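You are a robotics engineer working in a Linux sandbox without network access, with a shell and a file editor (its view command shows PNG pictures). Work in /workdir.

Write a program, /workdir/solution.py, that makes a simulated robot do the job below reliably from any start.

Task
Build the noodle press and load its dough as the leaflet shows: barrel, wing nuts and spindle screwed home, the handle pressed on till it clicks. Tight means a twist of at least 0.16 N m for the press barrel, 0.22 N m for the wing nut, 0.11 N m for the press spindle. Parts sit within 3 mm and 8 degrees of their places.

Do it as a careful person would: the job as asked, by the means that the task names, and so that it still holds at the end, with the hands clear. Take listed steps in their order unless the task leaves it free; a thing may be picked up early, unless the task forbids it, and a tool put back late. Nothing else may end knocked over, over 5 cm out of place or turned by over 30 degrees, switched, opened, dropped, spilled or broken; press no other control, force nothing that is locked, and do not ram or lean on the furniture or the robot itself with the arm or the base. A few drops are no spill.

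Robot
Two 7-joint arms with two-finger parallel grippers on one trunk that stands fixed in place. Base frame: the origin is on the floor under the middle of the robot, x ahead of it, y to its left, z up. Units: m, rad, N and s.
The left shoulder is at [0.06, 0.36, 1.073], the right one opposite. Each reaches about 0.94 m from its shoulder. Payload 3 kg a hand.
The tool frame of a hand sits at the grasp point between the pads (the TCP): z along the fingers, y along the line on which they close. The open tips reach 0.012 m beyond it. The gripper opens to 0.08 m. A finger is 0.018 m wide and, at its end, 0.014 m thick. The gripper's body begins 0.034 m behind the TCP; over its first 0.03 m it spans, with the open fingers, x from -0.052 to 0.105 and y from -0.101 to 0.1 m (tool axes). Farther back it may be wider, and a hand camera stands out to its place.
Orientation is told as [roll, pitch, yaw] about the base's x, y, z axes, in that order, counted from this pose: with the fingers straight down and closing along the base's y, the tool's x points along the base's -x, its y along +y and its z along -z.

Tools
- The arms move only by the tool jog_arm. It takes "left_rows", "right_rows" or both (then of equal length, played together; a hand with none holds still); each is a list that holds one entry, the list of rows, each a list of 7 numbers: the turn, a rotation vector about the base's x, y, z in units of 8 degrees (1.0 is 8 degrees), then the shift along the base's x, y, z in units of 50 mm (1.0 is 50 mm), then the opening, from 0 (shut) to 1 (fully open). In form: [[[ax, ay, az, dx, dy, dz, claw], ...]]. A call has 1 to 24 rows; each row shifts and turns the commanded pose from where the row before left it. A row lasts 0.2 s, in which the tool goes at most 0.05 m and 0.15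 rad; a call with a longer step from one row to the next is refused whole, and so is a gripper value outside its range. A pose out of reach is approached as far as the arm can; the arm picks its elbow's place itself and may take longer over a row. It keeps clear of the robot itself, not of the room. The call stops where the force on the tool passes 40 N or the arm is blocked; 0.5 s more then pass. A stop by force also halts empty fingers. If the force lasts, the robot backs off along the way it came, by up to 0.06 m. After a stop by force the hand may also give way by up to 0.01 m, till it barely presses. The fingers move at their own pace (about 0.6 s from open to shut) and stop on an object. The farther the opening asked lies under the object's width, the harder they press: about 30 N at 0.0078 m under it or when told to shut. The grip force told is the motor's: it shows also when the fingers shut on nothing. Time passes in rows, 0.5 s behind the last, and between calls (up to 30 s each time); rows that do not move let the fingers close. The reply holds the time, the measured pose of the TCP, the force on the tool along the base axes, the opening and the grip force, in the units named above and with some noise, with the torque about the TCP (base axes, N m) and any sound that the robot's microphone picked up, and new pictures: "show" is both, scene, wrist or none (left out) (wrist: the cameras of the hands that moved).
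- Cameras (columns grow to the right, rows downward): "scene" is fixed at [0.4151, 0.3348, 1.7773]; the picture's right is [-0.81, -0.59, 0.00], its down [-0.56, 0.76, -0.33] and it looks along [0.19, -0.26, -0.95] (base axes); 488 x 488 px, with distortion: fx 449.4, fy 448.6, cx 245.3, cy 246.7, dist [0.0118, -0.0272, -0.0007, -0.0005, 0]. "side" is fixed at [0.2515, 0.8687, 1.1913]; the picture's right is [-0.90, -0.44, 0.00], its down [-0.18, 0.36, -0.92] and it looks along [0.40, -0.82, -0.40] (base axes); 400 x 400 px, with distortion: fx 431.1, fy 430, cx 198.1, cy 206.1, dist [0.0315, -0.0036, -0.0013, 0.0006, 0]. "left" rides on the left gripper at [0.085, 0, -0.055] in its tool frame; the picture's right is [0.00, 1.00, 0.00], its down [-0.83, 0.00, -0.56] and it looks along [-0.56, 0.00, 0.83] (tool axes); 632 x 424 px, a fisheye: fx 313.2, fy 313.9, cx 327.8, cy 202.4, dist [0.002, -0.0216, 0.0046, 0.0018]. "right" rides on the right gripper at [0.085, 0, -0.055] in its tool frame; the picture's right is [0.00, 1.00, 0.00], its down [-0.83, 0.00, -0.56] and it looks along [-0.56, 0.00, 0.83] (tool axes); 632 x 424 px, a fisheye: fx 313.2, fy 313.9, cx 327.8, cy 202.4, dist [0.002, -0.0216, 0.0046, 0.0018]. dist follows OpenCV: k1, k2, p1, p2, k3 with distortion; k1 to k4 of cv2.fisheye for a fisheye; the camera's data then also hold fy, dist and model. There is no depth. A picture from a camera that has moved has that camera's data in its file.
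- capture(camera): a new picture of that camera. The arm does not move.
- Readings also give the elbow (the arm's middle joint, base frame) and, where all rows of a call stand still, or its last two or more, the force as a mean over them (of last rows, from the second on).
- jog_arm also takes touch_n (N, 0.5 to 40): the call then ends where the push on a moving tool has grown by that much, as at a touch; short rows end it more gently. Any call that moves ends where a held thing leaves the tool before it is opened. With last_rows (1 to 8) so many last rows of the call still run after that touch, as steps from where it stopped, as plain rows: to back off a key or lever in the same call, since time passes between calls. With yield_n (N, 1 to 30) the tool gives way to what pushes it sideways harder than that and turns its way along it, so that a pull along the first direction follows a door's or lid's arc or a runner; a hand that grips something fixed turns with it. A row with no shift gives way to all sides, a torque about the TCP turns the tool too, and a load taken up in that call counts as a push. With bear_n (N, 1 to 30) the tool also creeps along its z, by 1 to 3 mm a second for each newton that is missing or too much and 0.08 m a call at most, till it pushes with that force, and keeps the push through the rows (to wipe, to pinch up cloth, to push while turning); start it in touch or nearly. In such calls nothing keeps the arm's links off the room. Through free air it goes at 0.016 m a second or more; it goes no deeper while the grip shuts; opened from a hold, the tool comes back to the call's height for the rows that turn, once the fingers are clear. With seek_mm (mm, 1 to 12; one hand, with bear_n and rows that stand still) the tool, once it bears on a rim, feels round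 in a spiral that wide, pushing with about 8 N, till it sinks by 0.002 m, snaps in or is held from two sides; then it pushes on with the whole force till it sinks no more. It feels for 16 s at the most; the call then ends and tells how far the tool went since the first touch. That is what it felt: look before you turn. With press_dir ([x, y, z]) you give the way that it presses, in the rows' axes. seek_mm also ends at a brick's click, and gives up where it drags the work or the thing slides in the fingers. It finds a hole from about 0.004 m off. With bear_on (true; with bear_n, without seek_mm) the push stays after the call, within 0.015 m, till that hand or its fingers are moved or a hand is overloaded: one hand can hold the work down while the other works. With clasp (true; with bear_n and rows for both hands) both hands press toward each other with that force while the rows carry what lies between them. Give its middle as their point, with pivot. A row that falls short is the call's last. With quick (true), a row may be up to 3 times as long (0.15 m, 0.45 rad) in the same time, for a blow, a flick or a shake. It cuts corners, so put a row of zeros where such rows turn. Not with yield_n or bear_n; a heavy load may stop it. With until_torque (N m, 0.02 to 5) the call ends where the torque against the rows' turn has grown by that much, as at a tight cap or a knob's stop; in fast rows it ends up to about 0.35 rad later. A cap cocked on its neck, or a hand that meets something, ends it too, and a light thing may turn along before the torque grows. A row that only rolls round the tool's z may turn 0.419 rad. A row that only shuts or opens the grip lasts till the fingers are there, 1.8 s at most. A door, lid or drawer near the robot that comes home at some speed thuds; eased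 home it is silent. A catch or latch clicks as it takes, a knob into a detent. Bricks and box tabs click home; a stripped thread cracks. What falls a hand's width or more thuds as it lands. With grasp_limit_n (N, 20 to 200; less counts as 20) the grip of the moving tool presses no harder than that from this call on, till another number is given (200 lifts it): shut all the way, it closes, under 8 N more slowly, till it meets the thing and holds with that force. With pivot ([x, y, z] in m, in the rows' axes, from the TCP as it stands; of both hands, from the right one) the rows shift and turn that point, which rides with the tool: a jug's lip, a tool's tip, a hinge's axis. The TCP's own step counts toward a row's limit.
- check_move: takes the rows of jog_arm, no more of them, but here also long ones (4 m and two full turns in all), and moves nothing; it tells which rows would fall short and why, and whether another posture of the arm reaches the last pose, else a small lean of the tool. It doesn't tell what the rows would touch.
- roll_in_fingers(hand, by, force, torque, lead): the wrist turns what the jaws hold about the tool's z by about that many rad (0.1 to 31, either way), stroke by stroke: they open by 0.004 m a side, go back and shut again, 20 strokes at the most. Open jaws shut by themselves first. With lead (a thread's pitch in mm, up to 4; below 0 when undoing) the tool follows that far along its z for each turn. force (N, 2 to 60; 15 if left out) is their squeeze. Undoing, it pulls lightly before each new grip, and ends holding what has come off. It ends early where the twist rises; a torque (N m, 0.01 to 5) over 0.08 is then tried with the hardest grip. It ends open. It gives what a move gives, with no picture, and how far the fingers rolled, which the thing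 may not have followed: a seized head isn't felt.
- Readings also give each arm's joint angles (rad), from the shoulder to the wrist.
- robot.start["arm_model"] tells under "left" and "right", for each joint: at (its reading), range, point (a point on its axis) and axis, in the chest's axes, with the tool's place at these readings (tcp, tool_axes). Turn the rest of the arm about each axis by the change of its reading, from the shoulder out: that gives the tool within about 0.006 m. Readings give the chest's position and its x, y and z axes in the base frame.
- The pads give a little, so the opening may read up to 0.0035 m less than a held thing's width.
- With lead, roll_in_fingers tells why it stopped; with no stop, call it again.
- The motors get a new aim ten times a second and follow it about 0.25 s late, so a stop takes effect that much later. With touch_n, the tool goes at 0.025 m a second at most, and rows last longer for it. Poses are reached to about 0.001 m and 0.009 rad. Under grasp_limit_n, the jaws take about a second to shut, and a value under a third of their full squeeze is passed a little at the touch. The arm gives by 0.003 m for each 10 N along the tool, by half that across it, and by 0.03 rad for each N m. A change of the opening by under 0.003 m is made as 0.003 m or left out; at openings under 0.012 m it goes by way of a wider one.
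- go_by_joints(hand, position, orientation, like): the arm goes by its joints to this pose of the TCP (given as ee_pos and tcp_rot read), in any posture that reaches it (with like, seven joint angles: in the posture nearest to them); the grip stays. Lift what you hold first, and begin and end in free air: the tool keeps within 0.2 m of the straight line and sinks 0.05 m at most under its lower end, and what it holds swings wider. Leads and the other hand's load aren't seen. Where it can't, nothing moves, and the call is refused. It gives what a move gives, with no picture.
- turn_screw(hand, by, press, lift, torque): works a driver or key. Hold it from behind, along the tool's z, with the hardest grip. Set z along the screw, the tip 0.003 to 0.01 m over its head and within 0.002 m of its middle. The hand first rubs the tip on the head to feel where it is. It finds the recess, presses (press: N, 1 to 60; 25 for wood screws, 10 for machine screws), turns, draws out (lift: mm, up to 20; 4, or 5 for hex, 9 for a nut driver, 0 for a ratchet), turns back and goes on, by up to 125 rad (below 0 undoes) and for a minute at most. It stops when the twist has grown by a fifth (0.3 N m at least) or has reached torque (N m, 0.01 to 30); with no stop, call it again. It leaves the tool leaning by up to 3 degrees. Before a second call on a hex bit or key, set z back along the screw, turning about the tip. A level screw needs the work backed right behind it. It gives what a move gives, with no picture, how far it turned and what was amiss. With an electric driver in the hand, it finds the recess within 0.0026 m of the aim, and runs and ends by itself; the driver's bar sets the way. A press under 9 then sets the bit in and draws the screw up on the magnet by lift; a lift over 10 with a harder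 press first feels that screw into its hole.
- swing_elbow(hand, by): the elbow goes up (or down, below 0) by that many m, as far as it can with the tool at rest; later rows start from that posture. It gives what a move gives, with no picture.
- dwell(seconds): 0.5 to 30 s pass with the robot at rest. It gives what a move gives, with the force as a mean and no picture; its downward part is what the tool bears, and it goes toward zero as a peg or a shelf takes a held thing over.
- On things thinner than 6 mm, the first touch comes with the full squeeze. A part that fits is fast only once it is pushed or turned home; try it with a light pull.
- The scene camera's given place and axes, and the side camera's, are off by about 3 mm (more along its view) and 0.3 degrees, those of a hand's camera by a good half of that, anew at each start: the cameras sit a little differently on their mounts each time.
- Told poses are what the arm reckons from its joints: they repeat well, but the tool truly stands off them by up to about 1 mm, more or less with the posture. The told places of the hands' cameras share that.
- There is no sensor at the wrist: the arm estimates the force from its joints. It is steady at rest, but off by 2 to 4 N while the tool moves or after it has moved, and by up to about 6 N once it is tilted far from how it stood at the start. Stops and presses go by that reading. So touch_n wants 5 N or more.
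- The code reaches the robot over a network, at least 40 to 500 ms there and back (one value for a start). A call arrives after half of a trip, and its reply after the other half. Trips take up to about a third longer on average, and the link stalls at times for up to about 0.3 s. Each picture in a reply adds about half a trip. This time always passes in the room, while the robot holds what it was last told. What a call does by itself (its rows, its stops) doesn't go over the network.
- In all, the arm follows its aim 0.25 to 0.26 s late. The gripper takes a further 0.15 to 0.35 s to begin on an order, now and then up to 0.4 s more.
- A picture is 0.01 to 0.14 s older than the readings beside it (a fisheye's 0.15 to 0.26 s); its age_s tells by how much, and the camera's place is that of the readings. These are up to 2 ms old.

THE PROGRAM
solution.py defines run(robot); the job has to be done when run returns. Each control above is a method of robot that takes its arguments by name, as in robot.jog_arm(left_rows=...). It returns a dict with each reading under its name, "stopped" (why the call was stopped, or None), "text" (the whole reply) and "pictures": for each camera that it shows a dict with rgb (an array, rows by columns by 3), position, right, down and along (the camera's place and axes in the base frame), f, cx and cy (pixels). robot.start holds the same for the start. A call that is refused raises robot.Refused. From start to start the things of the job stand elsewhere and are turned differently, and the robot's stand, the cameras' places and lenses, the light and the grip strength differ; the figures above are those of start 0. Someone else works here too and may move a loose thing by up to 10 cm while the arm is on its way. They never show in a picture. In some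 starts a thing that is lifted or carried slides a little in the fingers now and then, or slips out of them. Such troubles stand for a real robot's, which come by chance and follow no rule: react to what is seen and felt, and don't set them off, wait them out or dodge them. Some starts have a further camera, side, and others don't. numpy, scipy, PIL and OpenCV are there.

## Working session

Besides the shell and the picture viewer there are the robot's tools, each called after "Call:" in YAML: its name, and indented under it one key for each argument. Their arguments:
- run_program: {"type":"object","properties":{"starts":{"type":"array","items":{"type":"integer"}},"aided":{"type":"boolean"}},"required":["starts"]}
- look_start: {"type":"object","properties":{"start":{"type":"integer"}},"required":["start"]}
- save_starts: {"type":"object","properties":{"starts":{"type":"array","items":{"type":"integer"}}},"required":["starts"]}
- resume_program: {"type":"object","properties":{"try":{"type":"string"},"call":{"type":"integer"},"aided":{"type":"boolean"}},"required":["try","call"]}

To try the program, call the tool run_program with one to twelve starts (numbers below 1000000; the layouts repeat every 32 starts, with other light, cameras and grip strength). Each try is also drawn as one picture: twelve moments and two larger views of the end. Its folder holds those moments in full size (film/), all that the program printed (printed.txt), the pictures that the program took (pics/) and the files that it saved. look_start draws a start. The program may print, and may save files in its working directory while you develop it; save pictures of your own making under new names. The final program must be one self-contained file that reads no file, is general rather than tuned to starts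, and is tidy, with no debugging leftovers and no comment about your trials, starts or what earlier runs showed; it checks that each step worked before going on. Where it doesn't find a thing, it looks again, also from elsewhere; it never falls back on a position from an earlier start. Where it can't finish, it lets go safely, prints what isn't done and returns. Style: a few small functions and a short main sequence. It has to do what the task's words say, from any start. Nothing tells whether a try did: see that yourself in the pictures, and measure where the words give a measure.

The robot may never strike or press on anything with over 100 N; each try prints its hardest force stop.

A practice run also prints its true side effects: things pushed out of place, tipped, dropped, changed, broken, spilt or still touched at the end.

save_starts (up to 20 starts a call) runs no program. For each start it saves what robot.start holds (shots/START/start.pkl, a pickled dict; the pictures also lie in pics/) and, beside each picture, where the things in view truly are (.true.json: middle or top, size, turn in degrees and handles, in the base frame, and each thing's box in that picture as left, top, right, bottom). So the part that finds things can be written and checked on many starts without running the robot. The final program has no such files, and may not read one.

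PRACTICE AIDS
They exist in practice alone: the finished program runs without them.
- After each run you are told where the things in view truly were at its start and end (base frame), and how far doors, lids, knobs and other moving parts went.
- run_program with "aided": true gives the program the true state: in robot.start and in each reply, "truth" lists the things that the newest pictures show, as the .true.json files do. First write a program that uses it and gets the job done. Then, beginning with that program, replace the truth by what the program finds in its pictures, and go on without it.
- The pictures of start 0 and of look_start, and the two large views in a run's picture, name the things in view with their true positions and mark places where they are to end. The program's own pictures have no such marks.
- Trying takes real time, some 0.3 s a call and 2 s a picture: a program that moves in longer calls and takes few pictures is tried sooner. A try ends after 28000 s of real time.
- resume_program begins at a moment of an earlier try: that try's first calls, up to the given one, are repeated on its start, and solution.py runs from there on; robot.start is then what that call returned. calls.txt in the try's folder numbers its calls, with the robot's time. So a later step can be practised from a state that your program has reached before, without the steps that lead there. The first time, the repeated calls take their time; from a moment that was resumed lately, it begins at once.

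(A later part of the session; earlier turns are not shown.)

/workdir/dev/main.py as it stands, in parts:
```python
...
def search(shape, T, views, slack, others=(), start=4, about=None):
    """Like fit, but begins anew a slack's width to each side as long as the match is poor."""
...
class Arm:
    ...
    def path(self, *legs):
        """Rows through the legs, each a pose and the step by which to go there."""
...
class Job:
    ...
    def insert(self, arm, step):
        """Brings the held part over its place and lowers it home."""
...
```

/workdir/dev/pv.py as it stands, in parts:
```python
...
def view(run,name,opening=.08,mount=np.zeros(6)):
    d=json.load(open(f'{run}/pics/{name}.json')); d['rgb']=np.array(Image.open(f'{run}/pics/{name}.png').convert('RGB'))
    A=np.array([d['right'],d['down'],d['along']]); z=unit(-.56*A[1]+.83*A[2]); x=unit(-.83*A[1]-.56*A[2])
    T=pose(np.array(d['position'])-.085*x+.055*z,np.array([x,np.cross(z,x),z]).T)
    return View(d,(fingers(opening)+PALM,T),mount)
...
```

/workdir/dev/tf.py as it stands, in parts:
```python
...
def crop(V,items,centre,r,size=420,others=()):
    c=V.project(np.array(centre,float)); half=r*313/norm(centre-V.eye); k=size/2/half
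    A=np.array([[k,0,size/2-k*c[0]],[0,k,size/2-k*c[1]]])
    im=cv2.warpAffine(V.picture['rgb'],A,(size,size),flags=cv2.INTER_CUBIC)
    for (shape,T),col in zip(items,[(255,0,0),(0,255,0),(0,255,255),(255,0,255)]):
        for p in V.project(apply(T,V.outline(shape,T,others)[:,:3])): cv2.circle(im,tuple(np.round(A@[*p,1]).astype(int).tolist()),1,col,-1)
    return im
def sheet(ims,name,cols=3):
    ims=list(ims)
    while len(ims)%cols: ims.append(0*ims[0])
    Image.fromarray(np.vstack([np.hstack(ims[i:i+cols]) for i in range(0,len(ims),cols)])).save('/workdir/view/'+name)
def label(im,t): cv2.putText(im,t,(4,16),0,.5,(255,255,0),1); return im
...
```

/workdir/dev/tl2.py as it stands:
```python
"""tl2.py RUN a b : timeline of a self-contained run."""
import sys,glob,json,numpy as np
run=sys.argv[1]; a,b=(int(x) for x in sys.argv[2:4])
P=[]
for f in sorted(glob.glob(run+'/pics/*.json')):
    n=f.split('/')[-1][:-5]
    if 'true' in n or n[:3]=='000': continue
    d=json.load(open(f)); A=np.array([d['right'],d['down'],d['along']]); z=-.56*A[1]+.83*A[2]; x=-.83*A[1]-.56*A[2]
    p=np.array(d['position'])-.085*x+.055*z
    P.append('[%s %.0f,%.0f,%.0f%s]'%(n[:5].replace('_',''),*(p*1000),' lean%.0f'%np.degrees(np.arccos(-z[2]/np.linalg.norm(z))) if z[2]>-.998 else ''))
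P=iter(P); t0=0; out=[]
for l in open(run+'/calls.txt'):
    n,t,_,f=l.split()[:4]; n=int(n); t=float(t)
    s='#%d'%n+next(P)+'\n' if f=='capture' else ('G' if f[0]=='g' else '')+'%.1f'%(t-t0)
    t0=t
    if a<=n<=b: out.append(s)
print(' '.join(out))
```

```bash
cd /workdir; python3 dev/tl2.py runs/041_start270 235 400 | tr '\n' ' ' | fold -w 220; ls runs/041_start270/pics | wc -l; head -3 runs/041_start270/calls.txt; cat dev/pv.py
```

```text
#235[273r 360,-220,1060]  G15.1 #237[276r 695,-165,998]  3.0 #239[278r 696,-164,872]  3.7 1.6 3.2 G3.3 #244[283r 656,126,1047]  3.0 #246[285r 655,125,1028]  1.7 5.6 3.6 2.8 #251[291r 655,127,999]  G4.0 G3.1 #254[294l 747
,396,998]  4.4 #256[296l 749,395,816]  5.4 1.8 3.4 G2.6 #261[301l 651,66,998]  3.0 #263[304l 650,66,966]  1.7 4.5 2.6 #267[308l 650,65,999]  G3.0 G2.1 #270[311r 590,-280,998]  G4.1 3.0 #273[314r 591,-280,801]  4.4 1.7 3.
6 G5.5 1.6 1.6 G3.8 G3.3 #282[324l 790,299,1060]  G2.4 #284[326l 635,299,1059]  G1.9 #286[328l 480,300,1060]  G1.9 #288[330l 360,299,1060]  G3.7 #290[332r 791,-220,1060]  G2.5 #292[334r 636,-220,1060]  G2.0 #294[336r 480
,-220,1060]  G1.8 #296[338r 360,-220,1060]  G6.2 #298[341l 800,399,1060]  G2.7 #300[343l 620,399,1060]  G2.2 #302[345l 440,399,1060]  G4.2 #304[347r 801,-160,1060]  G2.9 #306[349r 620,-160,1060]  G2.1 #308[351r 440,-160,
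1060]  G6.0 #310[353r 646,1,999]  2.6 G3.4 1.8 3.1 1.7 1.7 1.4 1.0 2.2 3.4 4.4 3.4 4.7 5.0 5.0 3.4 4.8 3.4 4.8 3.5 4.5 3.8 4.6 3.8 4.6 3.4 4.7 3.4 4.8 3.4 4.9 1.6 5.6 3.8 5.0 7.3 5.2 5.0 7.2 5.4 4.6 8.5 5.6 4.3 6.4 6.0 1
.7 2.7 #359[407r 648,2,1003]  G2.7 #361[409r 590,-115,1002]  G2.9 3.0 #364[412r 590,-115,801]  4.6 1.7 3.6 G2.7 #369[417r 656,124,1002]  2.2 #371[419r 656,124,956]  6.4 2.7 1.6 1.4 1.0 2.2 3.5 4.8 3.5 5.1 3.4 4.9 3.4 5.0
 3.7 5.0 3.5 4.2 3.4 5.1 3.4 4.6 3.5 4.9 3.4 5.5 3.5 5.5 1.6 230
1 2.4 s go_by_joints
2 2.7 s capture
3 5.1 s go_by_joints
"""Views of a self-contained run: view(run,'002_left',opening)."""
import sys,glob,json; sys.path.insert(0,'/workdir/dev')
from main import *
from PIL import Image
def view(run,name,opening=.08,mount=np.zeros(6)):
    d=json.load(open(f'{run}/pics/{name}.json')); d['rgb']=np.array(Image.open(f'{run}/pics/{name}.png').convert('RGB'))
    A=np.array([d['right'],d['down'],d['along']]); z=unit(-.56*A[1]+.83*A[2]); x=unit(-.83*A[1]-.56*A[2])
    T=pose(np.array(d['position'])-.085*x+.055*z,np.array([x,np.cross(z,x),z]).T)
    return View(d,(fingers(opening)+PALM,T),mount)
def names(run,a=1,b=9999):
    return [f.split('/')[-1][:-4] for f in sorted(glob.glob(run+'/pics/*.png')) if a<=int(f.split('/')[-1][:3])<=b and f[-8:-4] in('left','ight')]
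```

```bash
cd /workdir; cat /tmp/tins2.py; python3 - <<'E'
import glob,re,collections
D=collections.defaultdict(list)
for f in sorted(glob.glob('runs/03[89]*/log.txt')+glob.glob('runs/040*/log.txt')+glob.glob('runs/03[45]*/log.txt')):
    for l in open(f):
        m=re.search(r'inspect (\w+) ([\d.]+) d',l)
        if m: D[m.group(1)].append(m.group(2)[1:])
for k,v in D.items(): print(k,' '.join(sorted(v)[:8]),'... max',max(v),len(v))
E
cat > /tmp/v270.py <<'E'
import sys; sys.path.insert(0,'/workdir/dev')
from pv import *
from tf import crop,sheet,label
R='runs/041_start270'; ims=[]
for n,c,r in (('314_right',(.59,-.28,.75),.04),('353_right',(.644,.006,.915),.05),('407_right',(.644,.006,.915),.05),('334_right',(.749,-.026,.748),.04),('347_right',(.749,-.026,.748),.04),('353_right',(.749,-.026,.748),.04)):
    ims.append(label(crop(view(R,n),[],np.array(c),r,330),n))
sheet(ims,'v270.png')
E
python3 /tmp/v270.py
```

```text
import sys,pickle; sys.path.insert(0,'/workdir/dev'); sys.path.insert(0,'/tmp')
src=open('/tmp/tins.py').read().split('res=[]')[0]; exec(src)
res=[]
for run in sorted(glob.glob('/workdir/runs/03[4-7]_start*'))[int(sys.argv[1])::2]:
    s=int(run.split('start')[1]); N=names(run,20)
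    if len(N)<30: continue
    t=[t for t in truth(s%32) if t['name']=='press stand'][0]; MT,S=calib(run,N,upright(t['centre'],t['yaw']*DEG))
    Pn=np.array([tcp(run,n) for n in N]); groups=[]; cur=[]
    first=max(i for i in range(len(N)-4) if abs(Pn[i:i+4,2]-[1.03,1,1.03,1]).max()<.004)+4
    last=np.array(Pn[-1,:2]) if s not in (119,237) else S[:2,3]
    for i in range(first,len(N)):
        if norm(Pn[i,:2]-last)<.075 and abs(Pn[i,2]-1.06)>.003: cur.append(i)
        else:
            if len(cur)>=3: groups.append(cur)
            cur=[]
    if len(cur)>=3: groups.append(cur)
    S[:2,3]=last; print(s,[len(g) for g in groups],flush=True)
    mounted=[]
    for step,g in zip(STEPS,groups):
        seatT=lambda st:S@pose((st.x,0,st.seat))
        for j in g[2:][-1:] if step.kind!='dough' else g[2:]:
            v=view(run,N[j],GRIPS[step.kind].opening,MT[N[j][4:]])
            th=lambda:[(sh,S@L) for sh,L in mounted]
            S,ss=refine('stand',S,[v],th(),search)
            play=.002 if step.kind in LOOSE_FITS else .0005; slack=(play,play,.002,0,0,.2*(step.kind in WINGED))
            T=seatT(step)
            if step.kind=='spacer' or step.kind=='nut':
                x=apply(inv(S),Pn[j])[0]; T=S@pose((np.sign(x)*POST,0,step.seat))
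            if step.kind in WINGED: T=upright(T[:3,3],heading(v.hand[1]))
            o=th()+[(SHAPES['stand'],S)]; row=[step.name,s,ss]
            for m in (fit,search):
                F,sc=m(SHAPES[step.kind],T,[v],slack,o,start=3); row+=[sc,apart(F,T)*1e3,abs(F[2,3]-T[2,3])*1e3]
            if j==g[-1]:
                v0=view(run,N[groups[STEPS.index(step)-1][-1]],.04,MT[N[groups[STEPS.index(step)-1][-1]][4:]]) if step is not STEPS[0] else None
                row.append(fit(SHAPES[step.kind],T,[v0],slack,o,start=3)[1] if v0 else 0)
            else: row.append(0)
            res.append(row)
        mounted.append((SHAPES[step.kind],inv(S)@T))
pickle.dump(res,open('/tmp/ins%s.pkl'%sys.argv[1],'wb'))
bowl .62 .71 .72 .72 .74 .75 .76 .76 ... max .85 18
cradle .43 .57 .59 .59 .60 .61 .61 .62 ... max .71 21
disc .95 .95 .96 .96 .96 .96 .96 .96 ... max .97 15
barrel .55 .56 .57 .57 .58 .58 .58 .59 ... max .72 16
dough .47 .54 .56 .57 .57 .57 .58 .58 ... max .75 29
piston .54 .70 .74 .75 .75 .77 .77 .77 ... max .81 14
spacer .57 .58 .60 .61 .61 .63 .63 .64 ... max .83 35
bridge .52 .57 .62 .63 .64 .65 .65 .66 ... max .81 17
nut .55 .56 .57 .59 .59 .60 .61 .63 ... max .78 28
spindle .55 .56 .57 .57 .58 .58 .58 .58 ... max .62 13
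handle .60 .66 .67 .67 .70 .72 .74 .79 ... max .80 12
```

View /workdir/view/v270.png

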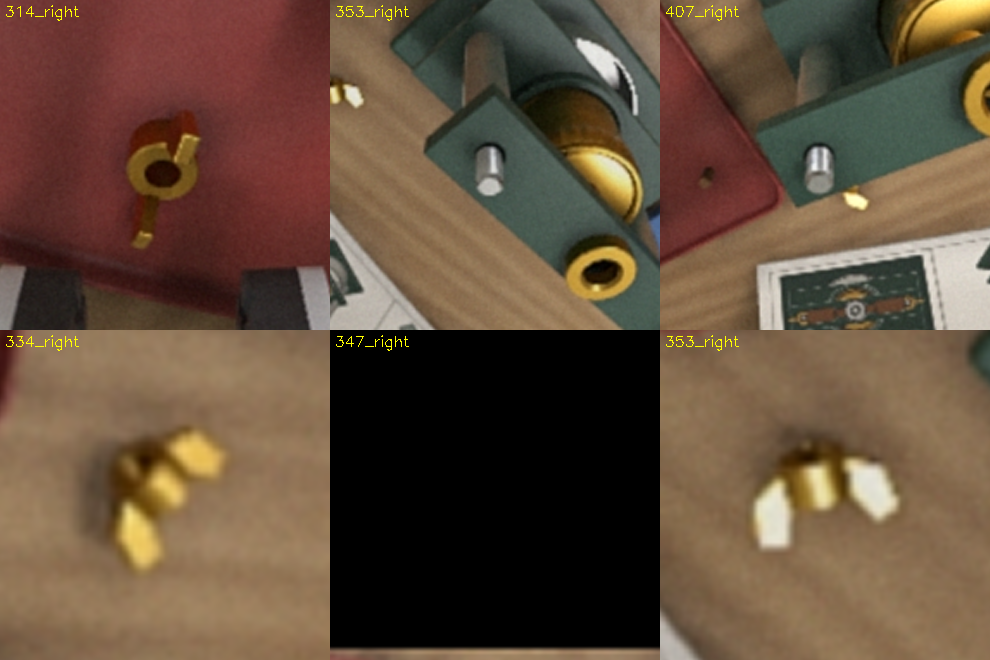

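```bash
cd /workdir && wc -l src/*.py && cat src/5*.py
```

```text
  244 src/1_geometry.py
  106 src/2_parts.py
  279 src/3_vision.py
  136 src/4_arm.py
   91 src/5_plan.py
  536 src/6_job.py
 1392 total
# ---------------------------------------------------------------- choosing grips and places

def awkwardness(arm, T, part, at, things):
    """How hard it is for the arm to hold the part, lying at `at`, from the tool pose T."""
    strain = arm.strain(T)
    if strain == np.inf:
        return strain
    jaws = fingers(part.grip(inv(T) @ at).opening)
    tips = min(gap(jaws, T, things) + 0.003, apply(T, skeleton(jaws))[:, 2].min() - TABLE + 0.004)
    body = min(gap(BODY, T, things + [(part.shape, at)]), apply(T, skeleton(BODY))[:, 2].min() - TABLE - 0.013)
    if min(tips, body) < 0.002:
        return np.inf
    return strain + 60 * max(0, 0.014 - tips) + 2 * (tips < 0.0035) + max(0, 0.02 / body - 1)


def grips(part):
    """The ways to grip a part, as costs with tool poses. The handle can also be taken by its bars,
    and a nut by the tips of its wings."""
    grip = GRIPS[part.kind]
    most = 60 if part.kind in PLATES else 30
    for yaw, pitch in product(np.arange(0, 360, 5) * DEG, np.arange(-most, most + 1, 10) * DEG):
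        skew = abs(np.sin(yaw)) * (part.kind in WINGED)
        if 0.51 < skew < 0.96 or skew > 0.3 and part.kind == 'handle':
            continue
        corner = turn([0, pitch, 0]) @ [0.0095 * np.sign(pitch), 0, -0.012]
        back = -corner[0] * (abs(pitch) > 35 * DEG)
        for x in (0, -0.038, 0.038) if part.kind == 'handle' and skew < 0.01 else (0,):
            T = part.pose @ upright((x, 0, 0), yaw) @ tool((back, grip.aside, grip.tip - corner[2]), 0, pitch)
            yield 2.5 * abs(pitch) + 0.5 * (pitch != 0) + 1.5 * skew + 1.2 * (x != 0), T


def stroke_start(arm, kind, seat):
    """The tool's yaw at which each stroke of a screwed part begins."""
    middle = arm.wrist(tool(seat[:3, 3]))[0] - 0.5 * arm.side
    if kind == 'barrel':
        middle = min(heading(seat), heading(seat) + np.pi, key=lambda yaw: abs(wrap(yaw - middle + 0.3 * arm.side)))
    return middle + THREADS[kind].stroke / 2


def choose_seat(arm, part, hold, seat, things):
    """The cost and the pose of the part, turned on its seat as suits the hand that holds it.
    A nut that is held aslant cannot be measured well enough."""
    if part.kind == 'nut' and hold[2, 2] > -np.cos(8 * DEG):
        return np.inf, None
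    if part.kind in THREADS:
        across = np.pi / 2 * (part.grip(hold) is BY_THE_WINGS)
        yaws = [stroke_start(arm, part.kind, seat) - across - tool_angles(seat @ inv(hold))[2]]
    else:
        yaws = np.arange(0, 2 * np.pi, np.pi if part.kind in (*PLATES, 'handle') else 5 * DEG)
    seats = [seat @ upright((0, 0, 0), yaw) for yaw in yaws]
    return cheapest([(arm.strain(at @ inv(hold)), at) for at in seats],
                    lambda at: awkwardness(arm, at @ inv(hold), part, at, things))


def choose_grip(arm, part, things, seat, failed):
    """The best tool pose for gripping a part, unlike those that have failed; for a part that is not
    round, if it can be, one that also serves on the seat."""
    def extra(T):
        cost = awkwardness(arm, T, part, part.pose, things)
        if cost < np.inf and seat is not None and part.kind in PLATES + WINGED:
            cost += min(5, choose_seat(arm, part, inv(T) @ part.pose, seat, things)[0])
        return cost + 2 * sum((T[:3, 1] @ other[:3, 1]) ** 4 for other in failed if apart(T, other) < 0.025)

    now = arm.now
    options = [(cost + arm.strain(T) + 0.2 * min(0.6, norm((now - T)[:3, :3])), T) for cost, T in grips(part)]
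    return cheapest(options, extra)[1]


def choose_spot(arm, room, stand, things):
    """Where to lay the held part on the bare table: the tool's pose for it and the part's, once it lies."""
    part, points = arm.part, skeleton(arm.part.shape)
    options = []
    leans = np.arange(-2, 3) * 15 * DEG
    for x, y, yaw in product(np.arange(0.35, 0.8, 0.025), np.arange(-0.1, 0.6, 0.025), np.arange(12) * 30 * DEG):
        flat = upright((x, y * arm.side, TABLE), yaw)
        handy = apart(flat, stand) > 0.2 and arm.stretch(tool(flat[:3, 3])) < 0.68
        if handy and room(apply(flat, points[::4])) > 0.015:
            options += [(2 * apart(flat, arm.now) + 3 * abs(lean), (flat, lean)) for lean in leans]

    def leaned(flat, lean):
        at = flat @ pose(axes=turn(lean * arm.hold[1, :3]))
        return raised(at, TABLE - apply(at, points)[:, 2].min())

    def extra(choice):
        at = leaned(*choice)
        return np.inf if gap(part.shape, at, things) < 0.02 else awkwardness(arm, at @ inv(arm.hold), part, at, things)

    choice = cheapest(options, extra)[1]
    return choice and (leaned(*choice) @ inv(arm.hold), choice[0])
```

```bash
cd /workdir && cat src/6_job.py
```

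```text
# ---------------------------------------------------------------- the job

# Where the hands look from, as x, y of the left hand, y of the right one, and yaw; a second round if need be.
SURVEYS = ([(x, 0.3, -0.22, 0) for x in (0.79, 0.635, 0.48, 0.36)],
           [(x, 0.4, -0.16, -80 * DEG) for x in (0.8, 0.62, 0.44)])


class Job:
    def __init__(self, robot):
        self.robot, self.arms = robot, (Arm(robot, 'left'), Arm(robot, 'right'))
        self.parts, self.stand, self.table = [], None, None
        self.steps, self.rests, self.failed_grips, self.slip = list(STEPS), [], [], None

    def things(self, *without):
        return [(part.shape, part.pose) for part in self.parts if part not in without]

    def loose(self, kind):
        return [part for part in self.parts if part.kind == kind and not part.mounted]

    def arm_for(self, part):
        return min(self.arms, key=lambda arm: arm.stretch(tool(part.pose[:3, 3])))

    def base(self, step):
        """The mounted part on which the step's part is centred."""
        return next((part for part in self.parts if part.mounted and part.kind == step.on), None)

    def seat(self, step, height):
        T = self.stand.pose @ pose((step.x, 0, height))
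        if self.base(step):
            T[:2, 3] = self.base(step).pose[:2, 3]
        return T

    def move_stand(self, T):
        """Notes the stand's new pose, with all that is mounted on it."""
        if abs(wrap(heading(T) - heading(self.stand.pose))) > np.pi / 2:
            T = T @ upright((0, 0, 0), np.pi)
        change = T @ inv(self.stand.pose)
        for part in self.parts:
            if part.mounted:
                part.pose = change @ part.pose

    # ------------------------------------------------------------ getting about

    def ceiling(self, arm):
        """The height at which the hand and its load pass over everything."""
        top = max([TABLE + POST_TOP] + [apply(T, skeleton(shape))[:, 2].max() for shape, T in self.things(arm.part)])
        below = apply(arm.hold, skeleton(arm.part.shape))[:, 2].max() if arm.part else 0
        return top + 0.035 + max(0.04, below)

    def rise(self, arm):
        """Straight up out of whatever is near, then on to the ceiling."""
        height = self.ceiling(arm)
        for _ in range(3):
            now = arm.aimed
            if now[2, 3] > height - 0.008:
                return
            clear = no_lower(now, min(height, max(now[2, 3] + 0.06, TABLE + 0.16)))
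            arm.jog(arm.rows() + arm.path((raised(now, 0.007), 0.008), (clear, 0.018),
                                          (arm.drawn_in(no_lower(now, height)), 0.035)) + arm.rows())
        if arm.now[2, 3] < height - 0.02:
            raise Trouble(f'the {arm.name} hand is caught')

    def cruise(self, arm, goal):
        """Up and across, to over the goal."""
        over = arm.drawn_in(no_lower(goal, self.ceiling(arm)))
        if min(apart(arm.now, goal), apart(arm.now, over)) > 0.015 or norm(twist(arm.now, goal)) > 0.3:
            self.rise(arm)
            arm.travel(over)

    def descend(self, arm, goal):
        """To the goal from above, slowing down at the end."""
        self.cruise(arm, goal)
        end = goal[2, 3]
        heights = [z for z in (TABLE + POST_TOP + 0.01, end + 0.02) if end + 0.015 < z < arm.now[2, 3] - 0.01]
        arm.move(*[(arm.drawn_in(no_lower(goal, z)), 0.03) for z in sorted(heights, reverse=True)], (goal, 0.011))

    def park(self, *arms):
        for arm in arms:
            if apart(arm.now, arm.home) > 0.13 or arm.now[2, 3] < 0.97:
                self.rise(arm)
                self.cruise(arm, arm.home)

    def view_over(self, arm, T):
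        """A picture from over T, with the other hand out of the way."""
        self.park(*[other for other in self.arms if other is not arm])
        self.rise(arm)
        self.cruise(arm, T)
        return arm.look()

    # ------------------------------------------------------------ finding

    def survey(self, with_stand):
        """Finds all loose parts anew, and the stand if asked."""
        self.parts = [part for part in self.parts if part.mounted]
        missing, plans = ['stand'] * with_stand + [step.kind for step in self.steps], []
        for arm in self.arms:
            if arm.width < 0.075:
                self.rise(arm)
                arm.grip(0.08, 1)
        for stations, least in zip(SURVEYS, (0.76, 0.7)):
            plans += [Plan([self.view_over(arm, tool((x, ys[i], 1.06), yaw)) for x, *ys, yaw in stations])
                      for i, arm in enumerate(self.arms)]
            for part in recognise(missing, plans, [] if 'stand' in missing else self.things(), least):
                missing.remove(part.kind)
                if part.kind == 'stand' and self.stand:
                    self.move_stand(part.pose)
                else:
                    self.stand = part if part.kind == 'stand' else self.stand
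                    self.parts.append(part)
            if not missing:
                break
        if not self.stand:
            raise Trouble('the stand was not found')
        self.rests = self.rests or [(RESTS[part.kind], part.pose) for part in self.parts if part.kind in RESTS]
        self.table = Table(plans[:2], self.stand.pose)

    def calibrate(self, arm):
        """Finds how the camera sits on its mount, from four looks at the stand."""
        stand = self.stand.pose
        views = [self.view_over(arm, tool((*stand[:2, 3], z), arm.side * yaw * DEG) @ pose((0.06, 0, 0)))
                 for yaw, z in ((60, 1.03), (0, 1.0), (-60, 1.03), (-115, 1.0))]

        def place(x):
            for view in views:
                view.remount(x[6:])
            return stand @ nudge(x[:6])

        slack = [0.01, 0.01, 0.0003, 0, 0, 0.05] + [0.002] * 3 + [0.004] * 3
        x, score = adjust(self.stand.shape, views, place, slack, self.things(self.stand), start=8)
        if score < SEEN:
            raise StandMoved('the stand is not where it was seen')
        arm.mount = x[6:]
        self.move_stand(stand @ nudge(x[:6] * [1, 1, 0, 0, 0, 1]))

    def hiding(self, arm, part):
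        """All that may hide the part from the arm's camera."""
        return self.things(part, arm.part) + ([(arm.part.shape, arm.now @ arm.hold)] if arm.part else [])

    def follow_stand(self, arm, view):
        """Notes where the view shows the stand; tells whether it does."""
        T, score = refine('stand', self.stand.pose, [view], self.hiding(arm, self.stand), search)
        if score < SURE:
            known = self.stand.pose
            for _, guess in Plan([view], 0.33, 0.33).guesses('stand', 3):
                self.move_stand(guess)
                other = refine('stand', guess, [view], self.hiding(arm, self.stand), search)
                T, score = other if other[1] > score + 0.15 else (T, score)
                self.move_stand(known)
        if score >= SEEN:
            self.move_stand(T)
        return score >= SEEN

    # ------------------------------------------------------------ making room

    def overreach(self, stand):
        """By how much the hardest step would overstretch its arm with the stand there."""
        stretches = [arm.stretch(tool(apply(stand, [step.x, 0, step.entry + GRIPS[step.kind].tip + 0.03])))
                     for step in self.steps for arm in map(self.arm_for, self.loose(step.kind))]
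        return max(stretches, default=0) - 0.705

    def choose_stand_place(self, lifted):
        room, base = self.table.room([self.stand, *lifted]), skeleton(self.stand.shape[:1])
        shifts = product(np.arange(-0.24, 0.03, 0.01), np.arange(-0.14, 0.15, 0.01), [0])

        def extra(T):
            free = room(apply(T, base))
            return np.inf if free < 0.01 or self.overreach(T) > -0.003 else 4 * max(0, 0.022 - free)

        return cheapest([(norm(shift), pose(shift) @ self.stand.pose) for shift in shifts], extra)[1]

    def bring_stand_near(self, excess):
        """Sees to it that the arms reach all of the press, clearing plates out of the way."""
        if self.overreach(self.stand.pose) <= excess:
            return
        goal = self.choose_stand_place([])
        if goal is not None:
            self.carry_stand(goal)
            return
        plates = [part for kind in PLATES for part in self.loose(kind)]
        goal = self.choose_stand_place(plates)
        if goal is None:
            raise Trouble('there is no room for the stand within reach')
        plate = min(plates, key=lambda part: gap(part.shape, part.pose, [(self.stand.shape, goal)]))
        self.pick(self.arm_for(plate), plate)
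        self.put_down(self.arm_for(plate), goal)
        raise Retry(f'the {plate.kind} was cleared away')

    def post_grip(self, arm):
        """The hand on the nearer post, leaning away from the other one, and the way out from there."""
        stand = self.stand.pose
        out = stand[:3, 0] * np.sign(stand[1, 0]) * arm.side
        leans = [tool(stand[:3, 3] + POST * out + 0.162 * UP, np.arctan2(-out[1], -out[0]), -lean * DEG)
                 for lean in (22, 26, 30, 34)]
        return next((T for T in leans if arm.stretch(raised(T, 0.04)) < 0.705), leans[-1]), pose(0.07 * out)

    def both(self, opening, shift, count):
        """Moves both hands alike; tells whether both still hold their posts."""
        self.arms[0].opening = self.arms[1].opening = opening
        rows = self.arms[0].rows(shift, count=count) + self.arms[0].rows()
        reply = self.robot.jog_arm(left_rows=[rows], right_rows=[rows])
        for arm in self.arms:
            arm.note(reply, rows)
        return not reply['stopped'] and all(0.003 < arm.width < 0.012 for arm in self.arms)

    def carry_stand(self, goal):
        """Carries the stand by its two posts, just over the table."""
        views = []
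        for arm in self.arms:
            grip, out = self.post_grip(arm)
            arm.opening = 0.04
            self.descend(arm, arm.drawn_in(raised(out @ grip, 0.05)))
            views.append(arm.look())
        T, score = fit(self.stand.shape, self.stand.pose, views, (0.01, 0.01, 0, 0, 0, 0.2), self.things(self.stand), 8)
        if score < SEEN / 2:
            raise StandMoved('the stand is not where it was seen')
        self.move_stand(T)
        for arm in self.arms:
            grip = self.post_grip(arm)[0]
            arm.move((raised(grip, 0.045), 0.015), rest=0)
            arm.feel((grip, 0.004))
        before = self.arms[0].now
        if self.both(0, (0, 0, 0), 2):
            if self.both(0, 0.018 * UP, 5):
                self.both(0, (goal - T)[:3, 3], int(apart(goal, T) / 0.007) + 4)
            self.both(0, -0.018 * UP, 9)
        self.move_stand(pose((self.arms[0].now - before)[:3, 3] * [1, 1, 0]) @ T)
        self.both(0.04, (0, 0, 0), 1)
        self.both(0.04, 0.05 * UP, 4)
        for arm in self.arms:
            arm.move((arm.drawn_in(self.post_grip(arm)[1] @ arm.now), 0.02), rest=0)

    # ------------------------------------------------------------ taking and putting down

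    def pick(self, arm, part, seat=None):
        """Takes a part, after a look from high above and one from close by."""
        views = [self.view_over(arm, arm.easy(part.pose))]
        for _ in range(4):
            self.locate(part, views[:1] + views[1:][-1:])
            goal = choose_grip(arm, part, self.things(part) + self.rests, seat, self.failed_grips)
            if goal is None:
                raise Retry(f'there is no free grip on the {part.kind}')
            arm.opening = part.grip(inv(goal) @ part.pose).opening
            if len(views) > 1 and apart(arm.now, goal) < 0.012 and norm(twist(arm.now, goal)) < 0.3:
                break
            self.descend(arm, raised(goal, 0.04))
            views.append(arm.look())
        self.grasp(arm, part, goal)
        self.rise(arm)
        self.check_hold(arm)

    def grasp(self, arm, part, goal):
        """Feels its way down to the tool pose and closes on the part, which centres it."""
        arm.feel((raised(goal, 0.028), 0.005), (goal, 0.004))
        arm.part, arm.hold, arm.clicked = part, inv(goal) @ part.pose, False
        if arm.now[2, 3] > goal[2, 3] + 0.005 or not self.close(arm):
            self.failed_grips.append(goal)
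            self.give_up(arm, Retry(f'the {part.kind} was missed'), carried=False)
        grip, arm.hold = part.grip(arm.hold), inv(arm.now) @ part.pose
        arm.hold[1, 3] -= apply(arm.hold, [0, 0, grip.tip + 0.005])[1] + grip.aside

    def locate(self, part, views):
        """Fits a loose part to the views; the newest one has to show it, too."""
        others = self.things(part) + self.rests
        T, score = refine(part.kind, part.pose, views, others, search)
        if part.kind in PLATES + WINGED:
            T, score = refine(part.kind, refine_turned(part.kind, T, views, others)[0], views, others, search)
        if len(views) > 1 and part.kind not in PLATES and T[2, 3] < TABLE + 0.02:
            T, score = refine_level(part.kind, T, views, others)
        if min(score, refine(part.kind, T, views[-1:], others)[1]) < SEEN:
            raise Retry(f'the {part.kind} is not where it was seen')
        part.pose = T

    def close(self, arm):
        """Shuts the grip; on dough only as far as it takes to hold it."""
        for opening in ((0.039, 0.036, 0.033) if arm.part.kind == 'dough' else (0,)):
            arm.grip(opening, 6 if opening else 2)
            if arm.holds(0.7):
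                return True
        return False

    def check_hold(self, arm, step=None):
        """Ends the try if the part has left the fingers. The step is given once the part is over its seat."""
        if not arm.holds():
            self.slip = step and (step, arm, arm.now @ arm.hold)
            self.give_up(arm, Retry(f'the {arm.part.kind} slipped'), carried=not step and not arm.shut)

    def release(self, arm):
        """Lets go and rises. Empty fingers stay shut, lest they open inside something."""
        if not arm.shut:
            arm.opening = arm.part.grip(arm.hold).opening
        arm.part = None
        self.rise(arm)

    def put_down(self, arm, stand):
        """Puts the held part back; one that is not round goes on the bare table, clear of the stand's place."""
        part = arm.part
        spot = part.kind in PLATES + WINGED and choose_spot(arm, self.table.room(), stand, self.things(part))
        goal, part.pose = spot or (part.pose @ inv(arm.hold), part.pose)
        self.descend(arm, raised(goal, 0.045))
        arm.feel((raised(goal, 0.008), 0.004), (raised(goal, -0.006), 0.002))
        self.release(arm)

    def give_up(self, arm, reason, carried=True):
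        """Empties the hand and ends this try at the step."""
        if carried:
            self.put_down(arm, self.stand.pose)
        else:
            self.release(arm)
        raise reason

    # ------------------------------------------------------------ building

    def measure_hold(self, arm, view):
        """Finds how the part really sits in the fingers: it may have slid, or turned about the pads."""
        part, now, yaw = arm.part, arm.now, 0.03 * (arm.part.kind in PLATES + WINGED)
        slid = search(part.shape, now @ arm.hold, [view], (0.002, 0.0007, 0.003, 0, 0, yaw), about=now)
        turned = search(part.shape, slid[0], [view], (0.002, 0.0007, 0.003, 0, 0.06, yaw), about=now)
        plainly = turned[1] > slid[1] + 0.04 and norm(twist(slid[0], turned[0])) > 0.04
        T, score = turned if plainly or part.kind in PLATES else slid
        if score > SEEN:
            arm.hold = inv(now) @ T

    def measure(self, arm, step):
        """Finds the held part and its place in one picture."""
        self.check_hold(arm, step)
        view, base = arm.look(), self.base(step)
        if step.kind != 'dough':
            self.measure_hold(arm, view)
        if not self.follow_stand(arm, view):
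            self.give_up(arm, StandMoved('the stand is not where it was seen'))
        if base:
            T, score = fit(base.shape, base.pose, [view], (0.001, 0.001, 0, 0, 0, 0), self.hiding(arm, base))
            if score > SEEN:
                base.pose = T

    def aim(self, arm, step):
        """A function for the tool pose that holds the part at a height over its seat, turned as suits the hand."""
        at = choose_seat(arm, arm.part, arm.hold, self.seat(step, step.stop), self.things(arm.part))[1]
        if at is None:
            self.give_up(arm, Retry(f'the {step.kind} needs another grip'))
        turned = inv(self.seat(step, step.stop)) @ at
        return lambda height: self.seat(step, height) @ turned @ inv(arm.hold)

    def insert(self, arm, step):
        """Brings the held part over its place and lowers it home."""
        self.cruise(arm, self.aim(arm, step)(step.entry))
        for _ in range(3):
            self.measure(arm, step)
            goal = self.aim(arm, step)
            self.descend(arm, goal(step.entry + 0.016))
            self.measure(arm, step)
            arm.move((goal(step.entry + 0.005), 0.008), rest=1)
            if self.lower(arm, step, goal(step.stop)[2, 3]):
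                return
            arm.move((no_lower(arm.aimed, goal(step.entry + 0.025)[2, 3]), 0.006))
        self.give_up(arm, Retry(f'the {step.kind} does not go into its place'))

    def lower(self, arm, step, z):
        """Lowers the hand a little past z and eases off, feeling for the way in where the part catches."""
        caught = np.inf
        for _ in range(8):
            self.check_hold(arm, step)
            now = arm.aimed
            way = now[2, 3] - z + 0.002
            legs = [(0.024, 0.002), (way - 0.008, 0.005)] if way > 0.045 else []
            arm.feel(*[(raised(now, -depth), pace) for depth, pace in legs + [(way, 0.002), (way - 0.0019, 0.002)]])
            if arm.now[2, 3] < z + 0.004:
                return True
            if arm.now[2, 3] > now[2, 3] - 0.0015:
                if step.kind == 'dough' or now[2, 3] > caught - 0.0015:
                    break
                arm.jog(arm.rows() * 4, bear_n=8, seek_mm=3, press_dir=[0, 0, -1])
                caught = now[2, 3]
        return False

    def regrip(self, arm, thread, yaw, shift=(0, 0, 0)):
        """Lets go of a screwed part, turns the hand back to the yaw and takes hold again."""
        arm.opening, back = thread.opening, wrap(yaw - arm.yaw - 2.5) + 2.5
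        rows = arm.rows(shift) + arm.rows(spin=UP * back, count=int(abs(back) / 0.38) + 1) + arm.rows()
        arm.opening = 0
        arm.jog(rows + arm.rows())
        if not arm.holds():
            self.give_up(arm, Retry(f'the {arm.part.kind} was lost while turning it'), carried=False)

    def square_up(self, arm, step, yaw):
        """Sees to it that the hand stands upright and centred on a part that rests on its thread."""
        thread, height, resting = THREADS[step.kind], GRIPS[step.kind].tip + 0.012, arm.now @ arm.hold
        goal = tool((*apply(resting, UP * height)[:2], self.seat(step, step.stop + height)[2, 3]), yaw)
        if norm((goal - arm.now)[:3, 3]) > 0.0022 or norm(twist(arm.now, goal)) > 0.03:
            arm.grip(thread.opening)
            arm.move((goal, 0.004))
            arm.move((goal, 0.004), rest=0)
            arm.hold = inv(goal) @ resting
            self.regrip(arm, thread, yaw)

    def screw(self, arm, step):
        """Turns the part in strokes till its twist stops the hand twice in a row. If the pads only
        slide on it, a light pull tells whether it is fast."""
        thread, home = THREADS[step.kind], self.seat(step, step.seat + GRIPS[step.kind].tip + 0.012)
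        start, nearly = stroke_start(arm, step.kind, home), 2 * np.pi * thread.turns - 1.2
        self.square_up(arm, step, start)
        turned, left, stopped, began, aimed = 0, thread.stroke, False, arm.now, arm.now[:3, 3]
        while turned < nearly + 4 * np.pi:
            if left < 0.1:
                shift = 0.7 * (pivot(began, arm.now) - aimed) * [1, 1, 0]
                self.regrip(arm, thread, start, shift)
                left, began, aimed = thread.stroke, arm.now, aimed + shift
            gentle = stopped or turned > nearly - 0.1
            angle, before = left if gentle else min(left, nearly - turned), arm.yaw
            feed = np.clip(arm.now[2, 3] - home[2, 3], 0, thread.pitch * angle / (2 * np.pi))
            rows = arm.rows(-UP * feed) + arm.rows(spin=-UP * angle, count=int(angle / (0.07 if gentle else 0.28)) + 1)
            ran = arm.jog(rows, until_torque=thread.twist + 0.16 if gentle else 0.55)
            angle = wrap(before - arm.yaw - 2.5) + 2.5
            if stopped and not ran and angle < 0.2:
                return
            turned, left, stopped = turned + angle, left - angle, not ran
        if arm.feel((raised(arm.aimed, 0.008), 0.002)):
            self.give_up(arm, Retry(f'the {step.kind} does not take its thread'))

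    def press_on(self, arm, step):
        """Lets go of the handle and presses on its hub with the shut fingertips till it clicks."""
        hub = tool(self.seat(step, step.stop + arm.part.shape[0].z1 + 0.012)[:3, 3], arm.yaw)
        arm.opening = GRIPS[step.kind].opening
        arm.jog(arm.rows() + arm.path((raised(arm.aimed, 0.026), 0.008), (raised(hub, 0.01), 0.012)))
        arm.grip(0, 1)
        arm.feel((hub, 0.002))
        for force in (16, 23, 30):
            if not arm.clicked:
                arm.jog(arm.rows() * 12, bear_n=force)
        if not arm.clicked:
            arm.move((raised(hub, 0.002), 0.004))
            arm.jog(arm.path((raised(hub, -0.016), 0.0008)), touch_n=37)
        arm.move((raised(hub, 0.008), 0.004), rest=0)
        if not arm.clicked:
            raise Trouble('the handle does not click')

    def inspect(self, arm, part, step):
        """Checks by eye that the part is on its seat, if need be from other sides."""
        play = 0.002 if step.kind in LOOSE_FITS else 0.0005
        for side in (0, 1.2, -1.2):
            seat = self.seat(step, step.seat)
            view = self.view_over(arm, arm.easy(seat, side)) if side else arm.look()
            self.follow_stand(arm, view)
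            T = pose(self.seat(step, step.seat)[:3, 3], part.pose[:3, :3])
            slack = (play, play, 0.002, 0, 0, 0.2 * (step.kind in WINGED))
            found, score = fit(part.shape, T, [view], slack, self.things(part))
            if score > SEEN / 2 and apart(found, T) < 0.005 and abs(found[2, 3] - T[2, 3]) < 0.006:
                part.pose, part.mounted = T, True
                return
        raise Retry(f'the {step.kind} is not on its seat')

    def fasten(self, arm, step):
        """Screws or presses the inserted part home, if it is one of those, and lets go."""
        if step.kind in THREADS:
            self.screw(arm, step)
        if step.kind == 'handle' and not arm.clicked:
            self.press_on(arm, step)
        arm.part.pose = self.seat(step, step.seat)
        if step.kind in WINGED:
            arm.part.pose = upright(arm.part.pose[:3, 3], heading(arm.now @ arm.hold))
        self.release(arm)

    def mount(self, part, step):
        arm = self.arm_for(part)
        self.bring_stand_near(0.007)
        self.pick(arm, part, self.seat(step, step.stop))
        self.insert(arm, step)
        self.fasten(arm, step)
        self.inspect(arm, part, step)

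    def recover(self, step, arm, held):
        """Goes on with a part that slipped over its seat and lies nowhere else. Most slide home by
        themselves. The others are gripped as before, and only the bowl is lifted: a thread may have caught."""
        self.follow_stand(arm, self.view_over(arm, arm.easy(held)))
        part = Part(step.kind, pose(self.seat(step, step.stop)[:3, 3], held[:3, :3]))
        self.parts.append(part)
        if step.kind in ('bowl', *THREADS, 'handle'):
            goal, arm.opening = part.pose @ inv(arm.hold), part.grip(arm.hold).opening
            self.descend(arm, raised(goal, 0.04))
            self.grasp(arm, part, goal)
            if step.kind == 'bowl':
                self.insert(arm, step)
            self.fasten(arm, step)
        self.inspect(arm, part, step)

    def do(self, step):
        parts = self.loose(step.kind)
        if len(parts) == sum(other.kind == step.kind for other in self.steps):
            self.mount(parts[0], step)
        elif self.slip and self.slip[0] is step:
            self.recover(*self.slip)
        else:
            raise Retry(f'a {step.kind} is not to be seen')
        self.steps.remove(step)

    def prepare(self):
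        self.bring_stand_near(0)
        for arm in self.arms[::-1]:
            self.calibrate(arm)
        self.bring_stand_near(0.004)

    def persist(self, action, *arguments):
        """Carries out an action, looking at everything anew before each further try."""
        for tries_left in range(4, -1, -1):
            try:
                return action(*arguments)
            except Retry as reason:
                if not tries_left:
                    raise Trouble(reason) from None
                print(f'Looking again: {reason}.')
                self.survey(isinstance(reason, StandMoved))

    def finish(self):
        """Lets go of what is still held and takes the hands away."""
        for arm in self.arms:
            if arm.part and apart(arm.now, self.stand.pose) < 0.07 and arm.now[2, 3] < self.ceiling(arm) - 0.03:
                self.release(arm)
            elif arm.part:
                self.put_down(arm, self.stand.pose)
            self.park(arm)


def run(robot):
    job = Job(robot)
    try:
        job.survey(with_stand=True)
        job.persist(job.prepare)
        for step in STEPS:
            job.persist(job.do, step)
        print('The press is built and loaded.')
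    except (Trouble, robot.Refused) as reason:
        print(f'Stopped: {reason}. Not done: ' + ', '.join(step.name for step in job.steps) + '.')
    try:
        job.finish()
    except (Trouble, robot.Refused) as reason:
        print(f'The hands could not be taken away: {reason}.')
```

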